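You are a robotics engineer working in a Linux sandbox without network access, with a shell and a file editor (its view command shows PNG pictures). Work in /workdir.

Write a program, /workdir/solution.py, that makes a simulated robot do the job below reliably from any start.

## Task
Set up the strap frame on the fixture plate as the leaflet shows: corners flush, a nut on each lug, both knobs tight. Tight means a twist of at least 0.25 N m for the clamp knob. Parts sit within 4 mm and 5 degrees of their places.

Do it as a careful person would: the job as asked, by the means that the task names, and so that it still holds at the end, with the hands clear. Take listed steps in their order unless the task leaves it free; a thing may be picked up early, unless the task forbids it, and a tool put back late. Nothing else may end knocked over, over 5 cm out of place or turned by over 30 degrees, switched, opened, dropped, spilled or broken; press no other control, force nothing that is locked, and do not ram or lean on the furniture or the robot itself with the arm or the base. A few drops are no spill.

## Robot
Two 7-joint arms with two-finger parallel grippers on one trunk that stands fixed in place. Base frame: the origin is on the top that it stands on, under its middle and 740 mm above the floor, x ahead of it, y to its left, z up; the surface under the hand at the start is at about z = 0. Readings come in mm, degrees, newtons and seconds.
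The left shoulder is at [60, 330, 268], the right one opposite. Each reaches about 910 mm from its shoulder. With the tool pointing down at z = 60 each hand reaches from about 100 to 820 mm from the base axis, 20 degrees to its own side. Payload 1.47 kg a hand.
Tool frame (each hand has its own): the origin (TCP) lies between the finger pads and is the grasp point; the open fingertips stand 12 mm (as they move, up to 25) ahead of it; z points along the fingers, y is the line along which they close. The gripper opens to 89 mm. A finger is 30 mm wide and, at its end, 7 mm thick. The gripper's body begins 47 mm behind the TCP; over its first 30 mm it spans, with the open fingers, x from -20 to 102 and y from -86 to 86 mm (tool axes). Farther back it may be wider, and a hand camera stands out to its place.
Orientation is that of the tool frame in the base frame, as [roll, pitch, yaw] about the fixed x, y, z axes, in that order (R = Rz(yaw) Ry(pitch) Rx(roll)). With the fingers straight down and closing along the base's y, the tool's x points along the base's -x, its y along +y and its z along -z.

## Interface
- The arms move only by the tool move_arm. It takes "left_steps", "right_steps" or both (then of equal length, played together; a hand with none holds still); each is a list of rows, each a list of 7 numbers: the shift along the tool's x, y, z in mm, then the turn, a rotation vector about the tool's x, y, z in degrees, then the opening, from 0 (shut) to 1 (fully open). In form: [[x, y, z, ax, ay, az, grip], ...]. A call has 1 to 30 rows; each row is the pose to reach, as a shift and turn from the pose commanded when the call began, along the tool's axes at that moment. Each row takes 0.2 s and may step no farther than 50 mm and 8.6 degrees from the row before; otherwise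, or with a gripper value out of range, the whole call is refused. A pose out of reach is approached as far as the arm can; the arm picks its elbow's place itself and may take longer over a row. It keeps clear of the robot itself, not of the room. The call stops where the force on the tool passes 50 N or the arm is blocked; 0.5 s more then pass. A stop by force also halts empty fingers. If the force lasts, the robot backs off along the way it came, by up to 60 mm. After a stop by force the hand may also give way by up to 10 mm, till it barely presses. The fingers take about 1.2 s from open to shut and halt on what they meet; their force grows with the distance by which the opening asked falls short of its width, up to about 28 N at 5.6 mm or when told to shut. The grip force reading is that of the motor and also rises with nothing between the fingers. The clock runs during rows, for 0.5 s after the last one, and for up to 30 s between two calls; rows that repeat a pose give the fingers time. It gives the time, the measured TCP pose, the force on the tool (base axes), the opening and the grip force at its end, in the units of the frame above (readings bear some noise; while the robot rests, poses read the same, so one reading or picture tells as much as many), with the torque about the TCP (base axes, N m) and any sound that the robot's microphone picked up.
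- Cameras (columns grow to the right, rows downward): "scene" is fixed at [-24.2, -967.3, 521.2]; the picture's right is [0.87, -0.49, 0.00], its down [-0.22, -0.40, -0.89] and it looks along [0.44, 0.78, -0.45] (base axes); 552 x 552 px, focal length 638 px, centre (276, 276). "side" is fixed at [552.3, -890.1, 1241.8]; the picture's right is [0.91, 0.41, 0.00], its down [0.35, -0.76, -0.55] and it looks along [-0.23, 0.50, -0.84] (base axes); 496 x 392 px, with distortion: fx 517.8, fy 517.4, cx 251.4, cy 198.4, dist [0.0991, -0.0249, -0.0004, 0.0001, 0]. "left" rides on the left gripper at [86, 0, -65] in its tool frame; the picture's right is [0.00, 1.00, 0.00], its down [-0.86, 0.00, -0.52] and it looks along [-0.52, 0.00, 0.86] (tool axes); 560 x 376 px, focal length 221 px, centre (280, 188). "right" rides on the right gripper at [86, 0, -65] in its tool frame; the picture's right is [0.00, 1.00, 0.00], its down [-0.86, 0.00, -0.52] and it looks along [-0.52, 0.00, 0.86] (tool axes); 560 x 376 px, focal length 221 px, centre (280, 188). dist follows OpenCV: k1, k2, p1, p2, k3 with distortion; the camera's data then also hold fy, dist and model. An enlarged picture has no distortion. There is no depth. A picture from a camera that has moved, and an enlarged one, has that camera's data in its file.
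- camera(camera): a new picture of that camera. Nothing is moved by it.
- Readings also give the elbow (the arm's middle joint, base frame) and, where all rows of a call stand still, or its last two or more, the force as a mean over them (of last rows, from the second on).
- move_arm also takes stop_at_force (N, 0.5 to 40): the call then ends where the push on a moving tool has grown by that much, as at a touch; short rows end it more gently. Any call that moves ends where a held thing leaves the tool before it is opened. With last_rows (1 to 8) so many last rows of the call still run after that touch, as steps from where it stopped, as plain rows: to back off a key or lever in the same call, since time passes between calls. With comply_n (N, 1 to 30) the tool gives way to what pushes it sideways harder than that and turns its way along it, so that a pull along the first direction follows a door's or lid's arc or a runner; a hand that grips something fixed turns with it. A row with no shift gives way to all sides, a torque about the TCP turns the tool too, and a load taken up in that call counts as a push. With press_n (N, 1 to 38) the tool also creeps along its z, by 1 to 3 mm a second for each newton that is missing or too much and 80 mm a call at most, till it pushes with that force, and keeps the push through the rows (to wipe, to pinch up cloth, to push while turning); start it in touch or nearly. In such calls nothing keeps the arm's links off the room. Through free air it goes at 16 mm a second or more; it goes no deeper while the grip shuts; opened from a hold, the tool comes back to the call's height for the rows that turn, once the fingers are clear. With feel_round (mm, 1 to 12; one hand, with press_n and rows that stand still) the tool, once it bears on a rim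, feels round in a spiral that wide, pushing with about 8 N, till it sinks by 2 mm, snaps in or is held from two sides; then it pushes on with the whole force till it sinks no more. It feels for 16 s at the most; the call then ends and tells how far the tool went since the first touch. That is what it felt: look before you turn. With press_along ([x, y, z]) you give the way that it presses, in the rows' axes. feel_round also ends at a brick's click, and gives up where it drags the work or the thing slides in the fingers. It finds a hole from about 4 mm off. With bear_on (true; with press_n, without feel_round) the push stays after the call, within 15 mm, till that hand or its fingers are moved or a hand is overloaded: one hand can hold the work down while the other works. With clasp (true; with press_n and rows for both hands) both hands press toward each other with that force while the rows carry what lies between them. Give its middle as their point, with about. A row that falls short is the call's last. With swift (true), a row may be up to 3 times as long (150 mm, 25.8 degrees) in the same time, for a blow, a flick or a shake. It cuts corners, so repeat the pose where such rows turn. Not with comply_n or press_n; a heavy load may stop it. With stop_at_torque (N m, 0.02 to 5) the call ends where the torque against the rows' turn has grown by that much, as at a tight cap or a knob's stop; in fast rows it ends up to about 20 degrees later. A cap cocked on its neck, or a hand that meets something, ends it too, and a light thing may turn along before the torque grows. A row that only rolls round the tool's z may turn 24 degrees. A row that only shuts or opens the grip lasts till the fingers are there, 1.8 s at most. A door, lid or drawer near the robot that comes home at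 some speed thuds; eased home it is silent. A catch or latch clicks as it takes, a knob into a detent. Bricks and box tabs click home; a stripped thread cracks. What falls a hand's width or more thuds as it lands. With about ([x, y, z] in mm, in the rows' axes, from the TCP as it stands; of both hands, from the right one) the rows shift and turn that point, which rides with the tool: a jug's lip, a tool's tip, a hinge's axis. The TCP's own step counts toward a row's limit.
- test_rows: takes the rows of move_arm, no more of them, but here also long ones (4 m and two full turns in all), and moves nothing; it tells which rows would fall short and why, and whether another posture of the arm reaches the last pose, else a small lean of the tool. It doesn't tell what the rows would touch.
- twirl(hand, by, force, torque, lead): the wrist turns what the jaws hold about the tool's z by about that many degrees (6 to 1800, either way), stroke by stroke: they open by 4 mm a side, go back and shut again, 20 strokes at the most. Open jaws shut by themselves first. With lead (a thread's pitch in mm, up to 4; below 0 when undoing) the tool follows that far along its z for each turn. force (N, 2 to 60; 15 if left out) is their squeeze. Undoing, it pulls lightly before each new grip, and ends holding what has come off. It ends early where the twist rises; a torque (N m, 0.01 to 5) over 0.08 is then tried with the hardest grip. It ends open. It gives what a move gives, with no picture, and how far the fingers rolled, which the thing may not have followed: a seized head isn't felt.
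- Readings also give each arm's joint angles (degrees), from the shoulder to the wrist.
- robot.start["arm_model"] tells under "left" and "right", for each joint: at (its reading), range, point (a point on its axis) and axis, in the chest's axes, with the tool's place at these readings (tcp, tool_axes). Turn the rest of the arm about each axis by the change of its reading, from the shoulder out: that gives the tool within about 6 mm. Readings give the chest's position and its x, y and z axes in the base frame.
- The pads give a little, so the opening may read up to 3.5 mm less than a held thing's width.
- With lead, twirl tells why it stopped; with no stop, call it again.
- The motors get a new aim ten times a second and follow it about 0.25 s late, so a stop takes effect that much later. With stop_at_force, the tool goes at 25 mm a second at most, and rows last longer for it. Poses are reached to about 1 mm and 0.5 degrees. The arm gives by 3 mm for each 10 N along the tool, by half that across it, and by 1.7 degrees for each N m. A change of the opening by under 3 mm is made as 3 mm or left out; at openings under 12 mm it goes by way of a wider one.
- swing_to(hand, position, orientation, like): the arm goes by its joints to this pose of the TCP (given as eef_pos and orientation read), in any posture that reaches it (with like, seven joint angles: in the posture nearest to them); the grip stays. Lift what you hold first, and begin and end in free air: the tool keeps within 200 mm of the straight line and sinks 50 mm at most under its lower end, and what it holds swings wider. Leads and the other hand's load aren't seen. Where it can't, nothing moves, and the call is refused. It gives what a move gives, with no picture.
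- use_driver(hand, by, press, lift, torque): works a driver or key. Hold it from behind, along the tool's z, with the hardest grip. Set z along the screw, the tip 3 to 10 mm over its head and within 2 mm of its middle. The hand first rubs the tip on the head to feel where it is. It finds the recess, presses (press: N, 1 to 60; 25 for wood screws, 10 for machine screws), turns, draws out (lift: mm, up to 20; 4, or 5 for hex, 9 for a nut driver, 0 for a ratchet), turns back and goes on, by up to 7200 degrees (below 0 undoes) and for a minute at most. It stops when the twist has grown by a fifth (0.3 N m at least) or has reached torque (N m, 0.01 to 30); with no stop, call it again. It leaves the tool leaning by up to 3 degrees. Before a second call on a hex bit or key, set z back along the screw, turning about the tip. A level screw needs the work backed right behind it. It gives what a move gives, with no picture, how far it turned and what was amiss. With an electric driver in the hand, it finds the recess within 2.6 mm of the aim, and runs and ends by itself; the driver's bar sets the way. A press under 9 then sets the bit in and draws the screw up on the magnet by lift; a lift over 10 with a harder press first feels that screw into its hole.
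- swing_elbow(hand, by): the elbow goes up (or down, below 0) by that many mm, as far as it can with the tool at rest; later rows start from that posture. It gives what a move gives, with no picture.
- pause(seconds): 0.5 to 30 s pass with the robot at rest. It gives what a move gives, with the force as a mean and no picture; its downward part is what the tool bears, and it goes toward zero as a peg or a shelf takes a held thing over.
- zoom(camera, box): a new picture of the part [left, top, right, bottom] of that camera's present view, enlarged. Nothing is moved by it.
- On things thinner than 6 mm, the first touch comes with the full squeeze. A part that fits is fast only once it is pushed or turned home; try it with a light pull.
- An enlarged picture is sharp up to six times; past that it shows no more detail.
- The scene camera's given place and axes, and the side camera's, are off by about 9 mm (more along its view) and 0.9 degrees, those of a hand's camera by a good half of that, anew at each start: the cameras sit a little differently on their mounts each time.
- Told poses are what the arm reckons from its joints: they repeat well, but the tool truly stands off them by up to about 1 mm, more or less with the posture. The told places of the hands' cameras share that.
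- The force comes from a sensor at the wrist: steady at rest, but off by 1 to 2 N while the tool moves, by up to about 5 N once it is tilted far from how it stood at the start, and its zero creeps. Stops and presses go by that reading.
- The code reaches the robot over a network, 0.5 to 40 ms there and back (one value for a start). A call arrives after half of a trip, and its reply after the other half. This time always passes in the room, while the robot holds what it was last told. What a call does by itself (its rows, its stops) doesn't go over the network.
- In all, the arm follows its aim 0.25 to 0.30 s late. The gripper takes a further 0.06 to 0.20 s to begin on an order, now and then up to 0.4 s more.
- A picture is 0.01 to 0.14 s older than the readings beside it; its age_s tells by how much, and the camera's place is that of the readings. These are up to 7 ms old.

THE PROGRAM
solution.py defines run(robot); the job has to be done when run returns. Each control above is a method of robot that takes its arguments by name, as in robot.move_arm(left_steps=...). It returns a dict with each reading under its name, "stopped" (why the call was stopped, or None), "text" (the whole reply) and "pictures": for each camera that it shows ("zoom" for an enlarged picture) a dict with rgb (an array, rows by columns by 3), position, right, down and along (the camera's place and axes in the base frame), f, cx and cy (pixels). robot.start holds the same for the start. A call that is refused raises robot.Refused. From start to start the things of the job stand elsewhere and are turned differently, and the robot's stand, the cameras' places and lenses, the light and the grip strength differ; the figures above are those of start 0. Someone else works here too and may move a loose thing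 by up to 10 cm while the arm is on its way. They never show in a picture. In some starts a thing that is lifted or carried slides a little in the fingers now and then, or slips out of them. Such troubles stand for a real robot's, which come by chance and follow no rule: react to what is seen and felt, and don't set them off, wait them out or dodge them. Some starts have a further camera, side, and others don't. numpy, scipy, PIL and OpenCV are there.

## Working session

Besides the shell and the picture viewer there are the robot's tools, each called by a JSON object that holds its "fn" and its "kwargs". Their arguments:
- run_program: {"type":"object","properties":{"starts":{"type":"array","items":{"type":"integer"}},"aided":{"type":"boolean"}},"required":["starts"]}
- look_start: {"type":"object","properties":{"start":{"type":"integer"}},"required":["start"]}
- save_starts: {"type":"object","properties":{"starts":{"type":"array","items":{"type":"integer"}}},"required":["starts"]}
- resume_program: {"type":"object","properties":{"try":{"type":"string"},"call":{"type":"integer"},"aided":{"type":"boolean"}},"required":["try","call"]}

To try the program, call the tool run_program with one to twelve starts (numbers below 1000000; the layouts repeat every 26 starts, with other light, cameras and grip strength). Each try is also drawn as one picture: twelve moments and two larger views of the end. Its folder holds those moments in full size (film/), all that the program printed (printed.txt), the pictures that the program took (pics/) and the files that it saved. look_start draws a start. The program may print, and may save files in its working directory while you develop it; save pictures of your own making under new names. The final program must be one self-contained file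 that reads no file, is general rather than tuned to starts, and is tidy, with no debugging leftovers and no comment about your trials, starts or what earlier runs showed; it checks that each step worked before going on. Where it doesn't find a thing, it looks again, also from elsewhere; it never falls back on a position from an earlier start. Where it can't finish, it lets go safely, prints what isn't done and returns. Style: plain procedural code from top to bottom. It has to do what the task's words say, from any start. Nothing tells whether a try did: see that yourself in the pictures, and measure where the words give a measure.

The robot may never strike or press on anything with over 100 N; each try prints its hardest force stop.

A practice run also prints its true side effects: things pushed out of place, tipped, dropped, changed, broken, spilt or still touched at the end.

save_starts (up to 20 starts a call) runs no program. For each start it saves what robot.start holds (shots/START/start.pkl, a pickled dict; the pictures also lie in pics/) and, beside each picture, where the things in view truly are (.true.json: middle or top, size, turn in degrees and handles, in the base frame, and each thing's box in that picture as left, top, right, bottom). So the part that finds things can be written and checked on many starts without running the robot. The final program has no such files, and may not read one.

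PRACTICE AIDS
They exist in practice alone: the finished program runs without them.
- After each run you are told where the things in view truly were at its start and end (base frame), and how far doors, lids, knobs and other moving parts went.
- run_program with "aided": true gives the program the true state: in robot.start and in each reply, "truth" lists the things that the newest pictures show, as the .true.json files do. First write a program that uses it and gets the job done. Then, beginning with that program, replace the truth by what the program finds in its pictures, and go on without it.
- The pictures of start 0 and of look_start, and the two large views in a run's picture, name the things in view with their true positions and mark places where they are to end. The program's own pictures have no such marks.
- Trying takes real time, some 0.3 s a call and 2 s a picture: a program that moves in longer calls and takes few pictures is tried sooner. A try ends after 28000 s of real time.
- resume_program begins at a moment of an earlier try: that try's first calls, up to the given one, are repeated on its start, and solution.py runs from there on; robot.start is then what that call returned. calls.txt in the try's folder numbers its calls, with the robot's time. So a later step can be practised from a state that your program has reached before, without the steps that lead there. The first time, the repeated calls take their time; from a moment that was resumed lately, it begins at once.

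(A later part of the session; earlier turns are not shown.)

```bash
cd /workdir && sed -n 1,400p dev/p4_job.py
```

```text
# ---------------------------------------------------------------- taking stock

def parts():
    return [thing for thing in job.things if thing['kind'] in HOLDS]


def loose(kind=None):
    return [thing for thing in parts() if 'step' not in thing and kind in (None, thing['kind'])]


def missing(kind):
    return sum(step[0] == kind for step in PLAN) - sum(thing['kind'] == kind for thing in job.things)


def plate_pose():
    return job.things[0]['pose']


def on_plate(thing, margin=15):
    return (np.abs(apply(inv(plate_pose()), middle_of(thing))[:2]) < (100 + margin, 150 + margin)).all()


def open_steps():
    return [step for step in range(len(PLAN)) if not any(thing.get('step') == step for thing in job.things)]


def nearest_twin(thing, goal):
    return min(twins(thing['kind'], goal), key=lambda T: apart(T, thing['pose'])[1])


def misfit(thing, goal):
    """How far a part is from a goal and, unless it is round, by what angle."""
    distance, angle = apart(thing['pose'], nearest_twin(thing, goal))
    return distance, angle * (thing['kind'] in MOVABLE)


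def nearly_home(thing, goal):
    """Whether a part is on its seat, or a knob on its stud, so that it need not be lifted."""
    kind, shift = thing['kind'], (thing['pose'] - goal)[:3, 3]
    if kind == 'knob':
        return norm(shift[:2]) < 5 and lean(thing['pose']) < 12
    close = np.less(misfit(thing, goal), (12, 9)).all() if 'tube' in kind else norm(shift[:2]) < 4
    return close and -3 < shift[2] < (12 if kind == 'nut' else 2.5) and lean(thing['pose']) < 3


def home_of(thing):
    """The open step at whose place a loose part nearly is. None if there is none."""
    return next((step for step in open_steps()
                 if PLAN[step][0] == thing['kind'] and nearly_home(thing, plate_pose() @ PLAN[step][1])), None)


def get_ready(robot):
    job.__dict__.update(robot=robot, reading=dict(robot.start), held=None, out=set(SIDES), refused=[], mishaps=[],
                        camera_fix={hand: np.eye(4) for hand in SIDES}, opening=dict.fromkeys(SIDES, 0), surveys=0,
                        shaken=False, unfound=0, bare=None, table_tint={}, plate={}, lens={},
                        things=[dict(kind='stand', pose=flat(0, 0))])
    job.aim = {hand: tool(hand) for hand in SIDES}
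    for hand in SIDES:
        view = view_of(hand, robot.start['pictures'][hand])
        job.lens[hand] = dict(f=view['f'], centre=view['centre'], size=view['size'],
                              mount=inv(tool(hand)) @ view['told'])
        job.things.append(dict(kind='column', pose=flat(*shoulder(hand)[:2])))
    for hand in SIDES:
        move(hand, raised(job.aim[hand], max(1, 330 - job.aim[hand][2, 3])))


def find_plate():
    for hand, eye, yaw in (('left', (330, 20, 480), 0), ('right', (330, -150, 480), -20),
                           ('left', (400, 250, 480), 180), ('right', (400, -250, 480), 180)):
        use(hand)
        if look_from(hand, eye, yaw, 25):
            view = wide_view(hand)
            learn_table_tint(view)
            plate = spot_plate(view)
            if plate is not None:
                job.things[:0] = [dict(kind=kind, pose=plate) for kind in ('plate', 'plate fittings', 'wall')]
                return
    raise Trouble('the fixture plate is not to be seen')


def first_survey():
    """Calibrates both cameras on the plate and finds what stands on the bench."""
    views = []
    for hand in sorted(SIDES, key=lambda hand: hand not in job.out):
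        plate = plate_pose()
        far = look_over_side(hand)
        if not far:
            raise Trouble(f'the {hand} camera cannot be brought over the bench')
        learn_table_tint(far[0])
        if not views:
            job.things += find_leaflet(far, plate, job.things)
        job.plate[hand] = calibrate(look_round(hand, plate[:3, 3], 215, wide_view) + far, plate)
        job.things[0]['pose'] = job.things[1]['pose'] = np.mean(list(job.plate.values()), axis=0)
        views += far
    job.things = [thing for thing in job.things if thing['kind'] != 'leaflet']
    job.things += find_leaflet(views, plate_pose(), job.things)
    for kind in ('rack', 'rail'):
        job.things += find(views, kind, 1, job.things, around(plate_pose()[:3, 3], 440))
    map_bench(views)


def plate_seen(hand, views):
    """The plate's pose as this hand sees it now; that takes out the arm's own error."""
    T, share = fit(views, 'plate', job.plate[hand], (2, 2, 1.5, 0.3, 0.3, 0.4), job.things[1:], rounds=2)
    return T if share > 0.4 else job.plate[hand]


def inspect(views, thing, goal, reach):
    """The pose at which views show a part, at or near its place, and the share of its outline that they show."""
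    kind = thing['kind']
    if 'tube' in kind:
        trials = [(goal, (r, r, 0, 0, 0, 100 * r / SHAPES[kind]['radius'])) for r in {2, reach}]
    else:
        yaws = (0, 20, -20) if WAYS[kind][0].period == 60 else (0,)
        trials = [(goal @ flat(0, 0, 0, yaw), (0.7, 0.7, 5, 0, 0, min(10, 3 * reach))) for yaw in yaws]
    return max((fit(views, kind, *trial, all_but(thing)) for trial in trials), key=lambda found: found[1])


def within(thing, region):
    return all(low < value < high for value, (low, high) in zip(middle_of(thing), region))


def still_there(views, thing, plate):
    """Checks a part against new views and notes where it is now. A fitted one that has shifted is loose again."""
    others, skin = all_but(thing), skin_points(thing)[::5]
    views = [view for view in best_views(views, thing, others) if in_sight(view, skin, others).mean() > 0.35]
    if len(views) < 2:
        return True
    if 'step' not in thing:
        thing.update(examine(views, thing['kind'], thing['pose'], others))
        return thing['sure'] > 0.3
    goal = plate @ PLAN[thing['step']][1]
    seen = dict(thing, pose=inspect(views, thing, goal, 8)[0])
    sure = own_share(views, seen, others)
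    if sure > 0.25 and np.greater(misfit(seen, goal), (2.7, 3.5)).any():
        del thing['step']
        thing.update(pose=seen['pose'], sure=sure, checked=sure > 0.45 and nearly_home(seen, goal))
    return sure > 0.12


def add_missing(views, region, last_seen):
    """Looks for the parts that are not on the list: where they were, where they fit, and all over a region."""
    for kind in (kind for kind in WAYS if kind in HOLDS and missing(kind)):
        seats = [place for name, place in PLAN if name == kind]
        if 'pin' in kind:
            seats = [flat(x, y, seats[0][2, 3]) for x, y in HOLES]
        guesses = [dict(kind=kind, pose=plate_pose() @ place) for place in seats] + list(last_seen)
        guesses = [thing['pose'] for thing in guesses if thing['kind'] == kind and within(thing, region)
                   and colour_share(views, thing, job.things) > 0.2]
        job.things += find(views, kind, missing(kind), job.things, region, guesses)


def take_stock(views, region, last_seen=()):
    """Brings the list of the parts in a region up to date."""
    if not views:
        raise Trouble('no camera can be brought to look at the work')
    listed, closest = [thing for thing in parts() if within(thing, region)], best_views(views, job.things[0], ())
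    plate = plate_seen(closest[0]['hand'], closest) if closest else plate_pose()
    add_missing(views, region, last_seen)
    while gone := [thing for thing in listed if not still_there(views, thing, plate)]:
        job.things, listed, last_seen = all_but(*gone), without(listed, *gone), [*last_seen, *gone]
        add_missing(views, region, last_seen)


def map_bench(views):
    """Finds all loose parts anew, what else stands on the bench, and where it is bare."""
    last_seen = loose()
    job.things = [thing for thing in all_but(*last_seen) if thing['kind'] != 'clutter']
    take_stock(views, (BENCH[0], around(plate_pose()[:3, 3], 750 if job.surveys else 600)[1]), last_seen)
    job.things += find_clutter(views, job.things, (BENCH[0], around(plate_pose()[:3, 3], 600)[1]))
    xs, ys = (np.arange(low, high, 5.0) for low, high in BENCH)
    job.bare = np.nan_to_num(from_above(views, 'table', xs, ys, 0)).max(0) > 0.5


def nearest_hand(point):
    return min(SIDES, key=lambda hand: abs(norm((point - shoulder(hand))[:2]) - 380) - 80 * (hand in job.out))


def look_round_plate():
    middle = plate_pose()[:3, 3]
    return look_round(nearest_hand(middle), middle, 240, panorama)


def survey():
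    """Looks over the whole bench again, from other places than before."""
    job.surveys += 1
    hands = sorted(SIDES, key=lambda hand: hand not in job.out)
    views = [view for hand in hands for view in look_over_side(hand, (0, 35, -35)[job.surveys % 3])]
    map_bench(views + look_round_plate())
    job.unfound = len(PLAN) - len(parts())


def review():
    """Makes sure that the fitted parts are still in their places."""
    if len(open_steps()) < len(PLAN):
        take_stock(look_round_plate(), around(plate_pose()[:3, 3], 240))
    job.shaken = False


def look_for(thing, reach):
    """Takes stock of what is within reach of a thing's last place."""
    point, job.things = np.array((*middle_of(thing)[:2], 10)), all_but(thing)
    views = look_round(nearest_hand(point), point, 200 + 0.6 * reach, panorama)
    if len(views) > 1 or not thing['sure']:
        take_stock(views, around(point, reach + SHAPES[thing['kind']]['radius']), [thing])
    else:
        job.things.append(thing)
    for other in loose():
        if reach < 100 and within(other, around(point, reach)):
            other['checked'] = True


def doubtful(thing):
    return not thing.get('checked') and (thing['sure'] < 0.5 or lean(thing['pose']) > 1 or on_plate(thing))


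def mishaps_at(thing):
    return sum(norm((T[:3, 3] - middle_of(thing))[:2]) < SHAPES[thing['kind']]['radius'] + 15 for T in job.mishaps)


def choose(step):
    """The loose part to take for a step. A doubtful one gets a closer look, a missing one a new survey."""
    kind, surveys = PLAN[step][0], 0
    for _ in range(12):
        thing = max((thing for thing in loose(kind) if home_of(thing) in (None, step)), default=None,
                    key=lambda thing: 3 * (home_of(thing) == step) + on_plate(thing) + min(thing['sure'], 0.6)
                    + thing['sure'] / 100 - lean(thing['pose']) / 500 - 0.2 * mishaps_at(thing))
        if not thing and surveys == 2:
            break
        if not thing or mishaps_at(thing) % 4 == 3 and not surveys:
            survey()
            surveys += 1
        elif doubtful(thing):
            look_for(thing, 40)
        else:
            return thing
    raise Hopeless(f'no {kind} is to be found')


# ---------------------------------------------------------------- planning a grip

def spaced(axis, offsets, height):
    return [(0, 0, height) + side * offset * axis for offset in offsets for side in (1, -1)[:1 + (offset > 0)]]


# For each kind, the ways to hold it, the best first: the line on which the fingers close, its width there,
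# how far the tips may reach past the point that they take, and such points.
X, Y, Z = np.eye(3)
HOLDS = {
    'stop pin': [(Y, 25, (11, 7, 4), spaced(Z, (0, 7), 28)), (Z, 42, (9, 4), [21 * Z]), (Y, 15.4, (6, 3), [4 * Z])],
    'locating pin': [(Y, 8, (10, 6, 2.5), spaced(Z, (0, 6), 32)), (Y, 15.7, (6, 3), [8 * Z]),
                     (turn((0, 9.7, 0)) @ Z, 48.5, (4, 2), [24 * Z - 2 * X])],
    'long tube': [(Y, 25, (7, 2, -4, -7.5), spaced(X, (0, 22, 44, 66, 85), 12.5))],
    'short tube': [(Y, 25, (7, 2, -4, -7.5), spaced(X, (0, 13, 26), 12.5)), (X, 72, (9, 2), [12.5 * Z]),
                   (Z, 25, (7, 2), spaced(X, (0, 26), 12.5))],
    'lug': [(X, 58, (4.5, 3, 1.5, 0), spaced(Y, (0, 12), 3)), (Y, 40, (4.5, 3, 1.5, 0), spaced(X, (0, 18), 3)),
            (Z, 6, (6, 3), spaced(X, (21,), 3) + spaced(Y, (13,), 3))],
    'nut': [(Y, 17, (2.4, 1.2, 4.2, -1), [4.5 * Z]), (X, 19.6, (4.2, 2), [4.5 * Z]), (Z, 9, (7, 3), [4.5 * Z])],
    'bar': [(Y, 22, (4.2, 1.5, -1), spaced(X, (0, 18, 36, 50), 5)), (Z, 10, (8, 3), spaced(X, (0, 25, 50), 5))],
    'washer': [(Y, 28, (4.5, 2.3, 1.2, 0), [2.5 * Z]), (Z, 5, (6, 3), [2.5 * Z + 9 * X])],
    'knob': [(Y, 39, (9, 4), [20 * Z]), (Y, 18.8, (6, 3), [6 * Z]), (Z, 27.5, (8, 4), [14 * Z])],
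}
RELEASES = np.array([hand_axes(0, tilt) @ turn((roll, 0, 0)) for roll in (0, 35, -35) for tilt in range(-42, 63)])


def twins(kind, T):
    """The poses in which a kind is the same to the fingers as in T."""
    if WAYS[kind][0].period > 1 and kind != 'knob':
        return [T @ flat(0, 0, 0, yaw) for yaw in range(0, 360, WAYS[kind][0].period)]
    first = heading(T[2, :2]) if lean(T) % 180 > 5 else 0
    return [T @ flat(0, 0, 0, first + yaw) for yaw in range(0, 360, 15)]


def downward(options, grip, weight):
    """Of a thing's (cost, pose) options, those at which the hand comes from above, with the cost of its lean."""
    tools = np.array([T for _, T in options]).reshape(-1, 4, 4) @ grip
    leans, rolls = lean(-tools), np.abs(tools[:, 2, 1])
    return [(options[k][0] + weight * (leans[k] + 60 * rolls[k]), options[k][1])
            for k in np.flatnonzero((leans < 66) & (rolls < 0.6) & (tools[:, 2, 0] > -0.8))]


def aims(thing):
    """The ways in which a hand can meet a thing as it lies, the best first."""
    starts, found = [(0, T) for T in twins(thing['kind'], thing['pose'])], []
    for rank, (line, width, depths, points) in enumerate(HOLDS[thing['kind']]):
        for axes in [turn(side * 90 * np.cross(Y, line)) for side in (1, -1)[:1 + (line[2] > 0)]]:
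            for point in points:
                for tilt in range(-180, 180, 6):
                    grip = pose(point, axes @ hand_axes(0, tilt)) @ flat(0, 0, -finger_reach(width))
                    picks = downward(starts, grip, 1 / 15)
                    if picks:
                        found.append(SimpleNamespace(cost=1.5 * rank + norm(point - points[0]) / 18, grip=grip,
                                                     width=width, depths=depths, picks=picks))
    return sorted(found, key=lambda aim: aim.cost + min(cost for cost, _ in aim.picks))


def grips(kind, aim, shifts):
    """Tool poses in a kind's own frame, with the thing deeper or shallower and more or less off the pads' middle."""
    fingers, own = finger_boxes(aim.width + 2.6, aim.width + 14), by_y(SHAPES[kind]['skin'])
    for cost, shift, depth in sorted((0.5 * k + (shift / 8) ** 2, shift, depth)
                                     for shift in shifts for k, depth in enumerate(aim.depths)):
        grip = aim.grip @ flat(shift, 0, depth)
        if clearance(grip, fingers, own, -np.inf) > 0 and clearance(grip, BODY_BOXES, own, -np.inf) > 4:
            yield cost, grip


def room_at(at, width, points):
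    """The cost of coming down to a pose and how far the fingers can open there. None if there is no room."""
    for cost, gap in ((0, 7), (0.6, 3.5)):
        fingers = finger_boxes(width, width + 2 * gap)
        for height in (1.6, 12, 30, 50, None):
            P = backed(at, height) if height else overhead(at)
            finger_room = clearance(P, fingers, points)
            body_room = clearance(P, BODY_BOXES, points) if finger_room >= 1.5 else 0
            if body_room < 6:
                break
            cost += 0.5 / finger_room + 2 * (1 / body_room - 1 / 30)
        else:
            return cost, width + 2 * gap
    return None


def roomiest(options, grip, width, points, hovers=(0,)):
    """The best option at which the hand has room, if need be with the thing hovering over it. Or None."""
    best = None
    for cost, T in sorted(options, key=lambda option: option[0]):
        if best and cost > best.cost - 0.7:
            break
        for hover in hovers:
            room = room_at(raised(T, hover) @ grip, width, points)
            if room:
                if not best or cost + room[0] + hover / 8 < best.cost:
                    best = SimpleNamespace(cost=cost + room[0] + hover / 8, pose=T, hover=hover, opening=room[1])
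                break
    return best


def reachable(hand, options, grip):
    """The options that the arm can come down to, with the arm's strain added to their cost."""
    options = [(cost, T) for cost, T in options
               if not any(who == hand and np.less(apart(T @ grip, P), (25, 14)).all() for who, P in job.refused)]
    if not options:
        return []
    poses = np.array([T @ grip for _, T in options])
    above, room_above = postures(hand, [overhead(P) for P in poses])
    below, room = postures(hand, poses, above)
    room, reach = np.minimum(room, room_above), norm(poses[:, :2, 3] - shoulder(hand)[:2], axis=1)
    strain = ramp(room, 25, 5) + ramp(reach, 450, 750)
    strain += np.abs(above[:, 6]) / 900 + np.abs(below[:, [2, 4]]).sum(1) / 120
    failures = np.array([sum(np.less(apart(P, failed), (15, 20)).all() for failed in job.mishaps) for P in poses])
    usable = (room > 3) & (failures < 3)
    return [(cost + extra, T) for (cost, T), extra, fine in zip(options, strain + 2 * failures, usable) if fine]


def plan_move(thing, goals_for, centred=False):
    """The best hand and grip to take a thing and set it at one of the goals. None if there is none."""
    points, best = obstacles(thing), None
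    for aim in aims(thing):
        if best and aim.cost + min(cost for cost, _ in aim.picks) > best.cost - 1.5:
            break
        goals = {hand: downward(goals_for(hand, aim.grip), aim.grip, 1 / 30) for hand in SIDES}
        if not any(goals.values()) or centred and not (aim.cost == 0 and lean(-aim.grip) < 1):
            continue
        variants = list(grips(thing['kind'], aim, (0,) if centred else (0, 5, -5, 9, -9, 12, -12)))
        if not any(room_at(T @ grip, aim.width, points) for _, grip in variants for _, T in aim.picks):
            continue
        for hand in SIDES:
            picks = goals[hand] and reachable(hand, aim.picks, variants[0][1])
            places = picks and reachable(hand, goals[hand], variants[0][1])
            for extra, grip in variants if places else ():
                cost = aim.cost + extra + 0.2 * (hand not in job.out)
                if best and cost + min(cost for cost, _ in picks) > best.cost - 0.8:
                    break
                pick = roomiest(picks, grip, aim.width, points)
                place = pick and roomiest(places, grip, aim.width, points, (0, 2.5))
                if place and (not best or cost + pick.cost + place.cost < best.cost):
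                    best = SimpleNamespace(cost=cost + pick.cost + place.cost, hand=hand, grip=grip,
                                           width=aim.width, pick=pick, place=place)
    return best


def free_spots(thing, hand):
    """Bare places on the bench that are handy for an arm, and not far from a thing or from the plate."""
    xs, ys = (np.arange(low, high, 5.0) for low, high in BENCH)
    room = 5 * cv2.distanceTransform(np.uint8(job.bare & (relief(all_but(thing), xs, ys) == 0)), cv2.DIST_L2, 5)
    away, reach, from_plate = (np.hypot(xs[:, None] - x, ys - y)
                               for x, y, _ in (middle_of(thing), shoulder(hand), plate_pose()[:3, 3]))
    worth = (np.minimum(room, SHAPES[thing['kind']]['radius'] + 60) - 0.04 * (away + from_plate)
             - 0.4 * np.abs(reach - np.clip(reach, 340, 540)) - 0.5 * np.maximum(130 - xs, 0)[:, None])
    worth, spots = np.float32(np.where((room < 35) | (from_plate > 470) | (away < 50), -np.inf, worth)), []
    for T in job.mishaps:
        worth[np.hypot(xs[:, None] - T[0, 3], ys - T[1, 3]) < 50] -= 30
    while len(spots) < 4 and np.isfinite(worth.max()):
        i, j = np.unravel_index(worth.argmax(), worth.shape)
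        spots.append((0.02 * (100 - worth[i, j]), xs[i], ys[j]))
        cv2.circle(worth, (int(j), int(i)), 18, -np.inf, -1)
    return spots
```

```bash
cd /workdir && sed -n 400,770p dev/p4_job.py
```

```text
def handy_spots(spots, way, points):
    """Of the spots for a thing on its side, those at which a hand can come from its top to stand it up."""
    handy = []
    for tilt in (62, -36):
        axes = hand_axes(heading(way.pose[:, 2]) + 180 * (tilt < 0), tilt)
        grip = pose((*10 * way.pose[:2, 2], 14), axes) @ flat(0, 0, -25)
        roomy = [(cost, spot) for cost, spot in spots if room_at(spot @ grip, 30, points)]
        handy += [option for hand in SIDES for option in reachable(hand, roomy, grip)]
    return list({id(spot): (cost, spot) for cost, spot in sorted(handy, key=lambda option: -option[0])}.values())


def rests(thing, way):
    """The goals, for a hand and a grip, of setting a thing on the bench so that it falls into a way."""
    corners, middle, bounds = (SHAPES[thing['kind']][name] for name in ('corners', 'middle', 'bounds'))
    points, on_side, spots = obstacles(thing), 45 < lean(way.pose) < 135, {}
    for hand in SIDES:
        places = [(cost, flat(x, y, 0, yaw)) for cost, x, y in free_spots(thing, hand) for yaw in range(0, 360, 30)]
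        places = [(cost, spot) for cost, spot in places if clearance(spot @ way.pose, [bounds], points, -np.inf) > 15]
        spots[hand] = handy_spots(places, way, points) if on_side else places

    def goals_for(hand, grip):
        leans, axis, goals = RELEASES @ grip[:3, :3].T, 2 * on_side, []
        off, strain = np.abs(lean(leans) - lean(way.pose)), lean(-RELEASES) + 60 * np.abs(RELEASES[:, 2, 1])
        for k in {np.where(off <= most, strain, 999).argmin() for most in (0.6, way.slack / 2, way.slack)
                  if off.min() <= most}:
            axes = turn((0, 0, heading(way.pose[:, axis]) - heading(leans[k][:, axis]))) @ leans[k]
            rest = pose((*-axes[:2] @ middle, -(corners @ axes[2]).min()), axes)
            goals += [(cost + 3 * off[k] / way.slack, spot @ rest) for cost, spot in spots[hand]]
        return goals

    return goals_for


def plan_set_down(thing):
    """A way to set a thing on the bench where it is easier to take: upright, or as near to that as can be."""
    plans = (plan_move(thing, rests(thing, way)) for way in WAYS[thing['kind']] if way.slack)
    return next((plan for plan in plans if plan), None)


# ---------------------------------------------------------------- taking and setting down

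def out_of_reach(hand, T):
    job.refused.append((hand, T))
    return Trouble(f'the {hand} arm does not reach there')


def come_over(hand, T):
    """Brings a hand into free air over a pose, and makes sure that it can go down to it."""
    use(hand)
    there = job.held and carry(hand, raised(T, 22))
    if not there:
        rise(hand)
        there = travel(hand, overhead(T))
    if not (there and can_follow(hand, [backed(T, 50), T])):
        raise out_of_reach(hand, T)


def lost(thing, why, T=None):
    """Notes that a thing has to be looked for, and the pose at which that came out."""
    job.mishaps.append(thing['pose'] if T is None else T)
    thing['sure'] = 0
    return Trouble(why)


def sight(thing, plan, start, spread):
    """Corrects a lying thing's pose from a new picture. Gives its twin pose start, corrected likewise."""
    kind, others, view = thing['kind'], all_but(thing), close_view(plan.hand, thing, 6 + 2 * spread)
    sway = min(15, 70 * spread / SHAPES[kind]['radius'])
    T, share = fit([view], kind, thing['pose'], (spread, spread, 0, 0, 0, sway), others)
    if spread > 2:
        moved, better = fit([view], kind, T, (22, 22, 0, 0, 0, 2 * sway), others, rounds=6)
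        T, share = (moved, better) if better > share + 0.1 else (T, share)
    seen = share > (0.3 if colour_share([view], dict(thing, pose=T), others) > 0.15 else 0.5)
    if not seen or norm(middle_of(dict(thing, pose=T)) - middle_of(thing)) > 8:
        raise lost(thing, f'the {kind} is not where it was', start @ plan.grip)
    corrected, thing['pose'] = T @ inv(thing['pose']) @ start, T
    spins = len(twins(kind, T)) > 6 and lean(T) % 180 < 5
    return pose(corrected[:3, 3], (start if spins else corrected)[:3, :3])


def reach_down(thing, hand, at, height, force):
    """Brings open fingers gently to a height over their pose at a thing."""
    feel(hand, backed(at, height), force)
    if over(hand, backed(at, height)) > (10 if height else 2.5):
        if not job.reading['stopped']:
            raise out_of_reach(hand, at)
        raise lost(thing, f"the hand met something on its way down to the {thing['kind']}", at)


def take(thing, plan):
    """From overhead, grips a thing as planned."""
    hand, kind, wide = plan.hand, thing['kind'], max(plan.pick.opening, 45)
    set_grip(hand, wide)
    start = sight(thing, plan, plan.pick.pose, 5)
    at, boxes, points = start @ plan.grip, finger_boxes(wide, wide) + BODY_BOXES, obstacles()
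    height = next((up for up in range(25, 95, 5) if clearance(backed(at, up), boxes, points) > 11), 95)
    reach_down(thing, hand, at, height, 8)
    start = sight(thing, plan, start, 2)
    closer = start @ plan.grip
    at = pose(at[:3, 3] + at[:3, 1] * apply(inv(at), closer[:3, 3])[1], closer[:3, :3])
    job.opening[hand] = plan.pick.opening
    move(hand, backed(at, height), backed(at, height))
    reach_down(thing, hand, at, 0, 4)
    set_grip(hand, 0)
    if not max(plan.width - 4.5, 0.6) < job.reading[hand + '_grip_width'] < plan.width + 3:
        set_grip(hand, plan.pick.opening)
        raise lost(thing, f'the fingers did not close on the {kind}', at)
    off_x, _, off_z = apply(inv(tool(hand)), at[:3, 3])
    spin = pose(axes=start[:3, :3].T @ thing['pose'][:3, :3])
    thing.update(in_hand=flat(off_x, 0, off_z) @ inv(plan.grip) @ spin, width=plan.width)
    thing['pose'], plan.place.pose, job.held = tool(hand) @ thing['in_hand'], plan.place.pose @ spin, thing


def pick_up(thing, plan):
    come_over(plan.hand, plan.pick.pose @ plan.grip)
    take(thing, plan)
    move(plan.hand, backed(job.aim[plan.hand], 50), step=25)


def check_hold(hand):
    """Looks at how the load sits in the fingers. Tells whether it is clearly seen there."""
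    thing, at = job.held, tool(hand)
    kind, others, view = thing['kind'], all_but(thing), close_view(hand, thing, 12)
    T, share = fit([view], kind, thing['pose'], (2.5, 1.5, 1, 0.5, 0.5, 0.5), others, at[:3, :3])
    sway = min(28, 400 / SHAPES[kind]['radius'])
    slid, better = fit([view], kind, T, (6, 0.5, 7, 0.3, sway, 0.3), others, at[:3, :3], 5)
    if better > share + 0.12:
        T, share = slid, better
    if share > 0.3:
        thing.update(pose=T, in_hand=inv(at) @ T)
    return share > 0.3


def let_go(hand, opening):
    job.held = None
    set_grip(hand, opening)
    rise(hand)


def set_down(hand, place):
    """Sets the load on the bench."""
    thing = job.held
    come_over(hand, place.pose @ inv(thing['in_hand']))
    seen = check_hold(hand)
    at = place.pose @ inv(thing['in_hand'])
    if seen:
        move(hand, backed(at, 50), backed(at, 12), step=25)
    feel(hand, backed(at, -4), 3)
    level = seen and lean(place.pose) < 1
    thing.update(pose=pose(np.append(thing['pose'][:2, 3], place.pose[2, 3]), place.pose[:3, :3]),
                 sure=0.6 if level else 0.4, checked=False)
    let_go(hand, place.opening)


def free_hand():
    """Sets down what the hand still holds."""
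    thing, (hand,) = job.held, job.out
    rise(hand)
    grip = inv(thing['in_hand'])
    for way in WAYS[thing['kind']]:
        goals = way.slack and reachable(hand, downward(rests(thing, way)(hand, grip), grip, 1 / 30), grip)
        place = goals and roomiest(goals, grip, thing['width'], obstacles(thing), (0, 2.5, 8))
        if place:
            return set_down(hand, place)
    feel(hand, raised(job.aim[hand], -job.aim[hand][2, 3]), 3)
    thing['sure'] = 0
    let_go(hand, thing['width'] + 12)


def cover_of(thing):
    """A part that keeps this one from being lifted. None if there is none."""
    for other in near(thing, parts(), 20):
        counts = [(depth_in(other, skin_points(thing) + up * Z) > 1.5).sum() for up in (0, 4, 8, 14, 20)]
        if max(counts) > 2 * counts[0] + 8:
            return other
    return None


def gap_between(thing, other):
    return -depth_in(other, skin_points(thing)).max()


def set_aside(thing):
    """Moves a part to where it is easier to take, or else one that lies on it or hems it in."""
    neighbours = [other for other in near(thing, parts(), 25) if gap_between(thing, other) < 25]
    neighbours.sort(key=lambda other: 50 * bool(cover_of(other)) + 25 * ('step' in other) + gap_between(thing, other))
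    for mover in [thing] + neighbours:
        for _ in range(3):
            mover = cover_of(mover) or mover
        if 'step' not in mover and doubtful(mover):
            return look_for(mover, 40)
        plan = None if mover['kind'] == 'knob' and 'step' in mover else plan_set_down(mover)
        if plan:
            mover.pop('step', None)
            job.mishaps.append(mover['pose'])
            pick_up(mover, plan)
            return set_down(plan.hand, plan.place)
    raise lost(thing, f"there is no way to grip the {thing['kind']}")


# ---------------------------------------------------------------- fitting the parts

# How far over its seat a part meets what guides it.
LEAD_IN = {'stop pin': 12, 'locating pin': 14, 'long tube': 30, 'short tube': 25, 'lug': PIN_TOP,
           'nut': PIN_TOP - 6, 'bar': STUD_TOP - 25, 'washer': STUD_TOP - 35, 'knob': STUD_TOP - 40}

# For parts that go down between others: the shifts, lengthwise and outward, at which to try to pass them.
SIDESTEPS = {'long tube': ((0, -2), (0, -4), (0, -6)),
             'short tube': ((0, 0), (1.5, 0), (-1.5, 0), (3, 0), (-3, 0)),
             'lug': ((0, 1.5), (0, 2.7), (0, 0.3), (2, 1.8), (-2, 1.8))}
MOVABLE = ('long tube', 'short tube', 'lug', 'nut', 'bar')
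TIGHT = 0.4


def lower(hand, T, force):
    """Straight down to just under the height of a pose. Tells whether the hand got about that far."""
    feel(hand, raised(job.aim[hand], T[2, 3] - 2 - job.aim[hand][2, 3]), force)
    return over(hand, T) < 5.5


def seat(hand, place):
    """Lowers the load into its place on the plate. If it does not pass the tubes there, they count as loose again."""
    thing, kind = job.held, job.held['kind']
    lead, outward = LEAD_IN[kind], np.sign(place[:3, 1] @ place[:3, 3])
    come_over(hand, raised(job.plate[hand] @ place, lead) @ inv(thing['in_hand']))
    goal = plate_seen(hand, [wide_view(hand)]) @ place
    if not check_hold(hand) or kind == 'knob' and (lean(-thing['in_hand']) > 4 or abs(thing['in_hand'][0, 3]) > 3):
        raise Trouble(f'the {kind} has shifted in the fingers')
    move(hand, raised(goal, lead + 22) @ inv(thing['in_hand']), step=25)
    for along, aside in SIDESTEPS.get(kind, [(0, 0)] * 3):
        check_hold(hand)
        at, beside = (goal @ flat(along, outward * shift) @ inv(thing['in_hand']) for shift in (0, aside))
        feel(hand, raised(beside, lead + 4), 6)
        centre_on(hand, beside)
        if kind == 'knob':
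            lower(hand, at, 6)
            return
        if kind not in SIDESTEPS:
            if not lower(hand, at, 7):
                move(hand, job.aim[hand], press_n=14, feel_round=4, press_along=(-job.aim[hand][2, :3]).tolist())
        elif lower(hand, raised(at, 11 if kind == 'lug' else 4), 7):
            centre_on(hand, at)
            lower(hand, at, 8)
        if over(hand, at) < (2.5 if kind == 'washer' else 4):
            return
        move(hand, raised(job.aim[hand], lead + 12 - over(hand, at)), step=10)
    for other in parts():
        if kind in SIDESTEPS and 'tube' in other['kind'] and gap_between(dict(thing, pose=goal), other) < 4:
            other.pop('step', None)
    raise Trouble(f'the {kind} does not go into its place')


def slide_home(thing, plan, place):
    """Takes a part that is nearly home and brings it there."""
    hand = plan.hand
    come_over(hand, plan.pick.pose @ plan.grip)
    goal = plate_seen(hand, [wide_view(hand)]) @ place
    take(thing, plan)
    if thing['kind'] in MOVABLE:
        home = nearest_twin(thing, goal) @ inv(thing['in_hand'])
        feel(hand, raised(home, over(hand, home) + 1), 8)
        centre_on(hand, home)
        lower(hand, raised(home, 1), 8)


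def screw_down(hand, lowest):
    """Runs the knob in the fingers down its stud. Tells whether it has become tight."""
    job.held = None
    for _ in range(5):
        reply = call('twirl', hand=hand, by=1800, force=25, torque=TIGHT, lead=1.5)
        job.aim[hand] = tool(hand)
        if reply['stopped'] or tool(hand)[2, 3] < lowest:
            break
    return 'rose to the torque' in str(reply['stopped'])


def fit_part(step):
    """One go at a step: it fits a part, brings one home that is nearly there, or makes way for that."""
    kind, place = PLAN[step]
    thing, goal = choose(step), plate_pose() @ place
    if step != open_steps()[0]:
        return
    for other in without(loose(), thing):
        if home_of(other) is None and (on_plate(other, 0) or gap_between(dict(kind=kind, pose=goal), other) < 3):
            return set_aside(other)
    there = nearly_home(thing, goal)
    goals = [(0, T) for T in twins(kind, thing['pose'] if there else goal)]
    plan = (there or not cover_of(thing)) and plan_move(thing, lambda hand, grip: goals, centred=kind == 'knob')
    if not plan:
        if there and kind == 'knob':
            raise lost(thing, 'the knob on its stud is out of reach')
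        return set_aside(thing)
    hand = plan.hand
    if there:
        slide_home(thing, plan, place)
    else:
        pick_up(thing, plan)
        seat(hand, raised(inv(plate_pose()) @ plan.place.pose, plan.place.hover))
    if kind == 'long tube':
        to_stop_pins = np.sign(place[0, 3]) * plate_pose()[:3, 0]
        feel(hand, pose(3 * to_stop_pins) @ job.aim[hand], 4, step=0.4)
    tight = kind != 'knob' or screw_down(hand, (goal @ plan.grip)[2, 3] - 4)
    let_go(hand, plan.place.opening)

    thing['pose'] = goal = plate_seen(hand, [wide_view(hand)]) @ place
    thing['pose'], share = inspect([close_view(hand, thing, 10)], thing, goal, 3)
    if share < (0.62 if kind == 'washer' and not there else 0.35):
        raise lost(thing, f'the {kind} is not clearly seen in its place')
    thing['goes'] = thing.get('goes', 0) + 1
    limits = (2.6, 3.4) if thing['goes'] > 2 else (1.3 if 'tube' in kind else 2.6, 2)
    if tight and np.less(misfit(thing, goal), limits).all():
        thing.update(step=step, pose=plate_pose() @ place)
    else:
        thing.update(sure=0.6, checked=nearly_home(thing, goal))


def complete(last):
    """Works on, in order, till all steps up to this one are done."""
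    why = 'a part does not stay in its place'
    for _ in range(30):
        try:
            if job.held:
                free_hand()
            while astray := [thing for thing in loose() if not thing['sure']]:
                look_for(astray[0], 170)
            if job.shaken:
                review()
            if len(PLAN) - len(parts()) > job.unfound:
                survey()
            if min(open_steps(), default=len(PLAN)) > last:
                return
            fit_part(open_steps()[0])
        except (Trouble, job.robot.Refused) as trouble:
            why, job.shaken = trouble, True
            print(f'Trying again: {why}.')
    raise Hopeless(why)


def run(robot):
    try:
        get_ready(robot)
        find_plate()
        first_survey()
        for step, (kind, _) in enumerate(PLAN):
            job.shaken = kind in ('bar', 'knob') and kind != PLAN[step - 1][0]
            complete(step)
        job.shaken = True
        complete(len(PLAN) - 1)
    except (Hopeless, Trouble, robot.Refused) as trouble:
        print(f'Stopped: {trouble}.')
    for hand in job.out:
        try:
            if job.held:
                free_hand()
            park(hand)
        except (Trouble, robot.Refused) as trouble:
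            print(f'Not cleared away: {trouble}.')
    left = [PLAN[step][0] for step in open_steps()]
    print(f"Not in place: {', '.join(left)}." if left else 'The frame is set up and both knobs are tight.')
```

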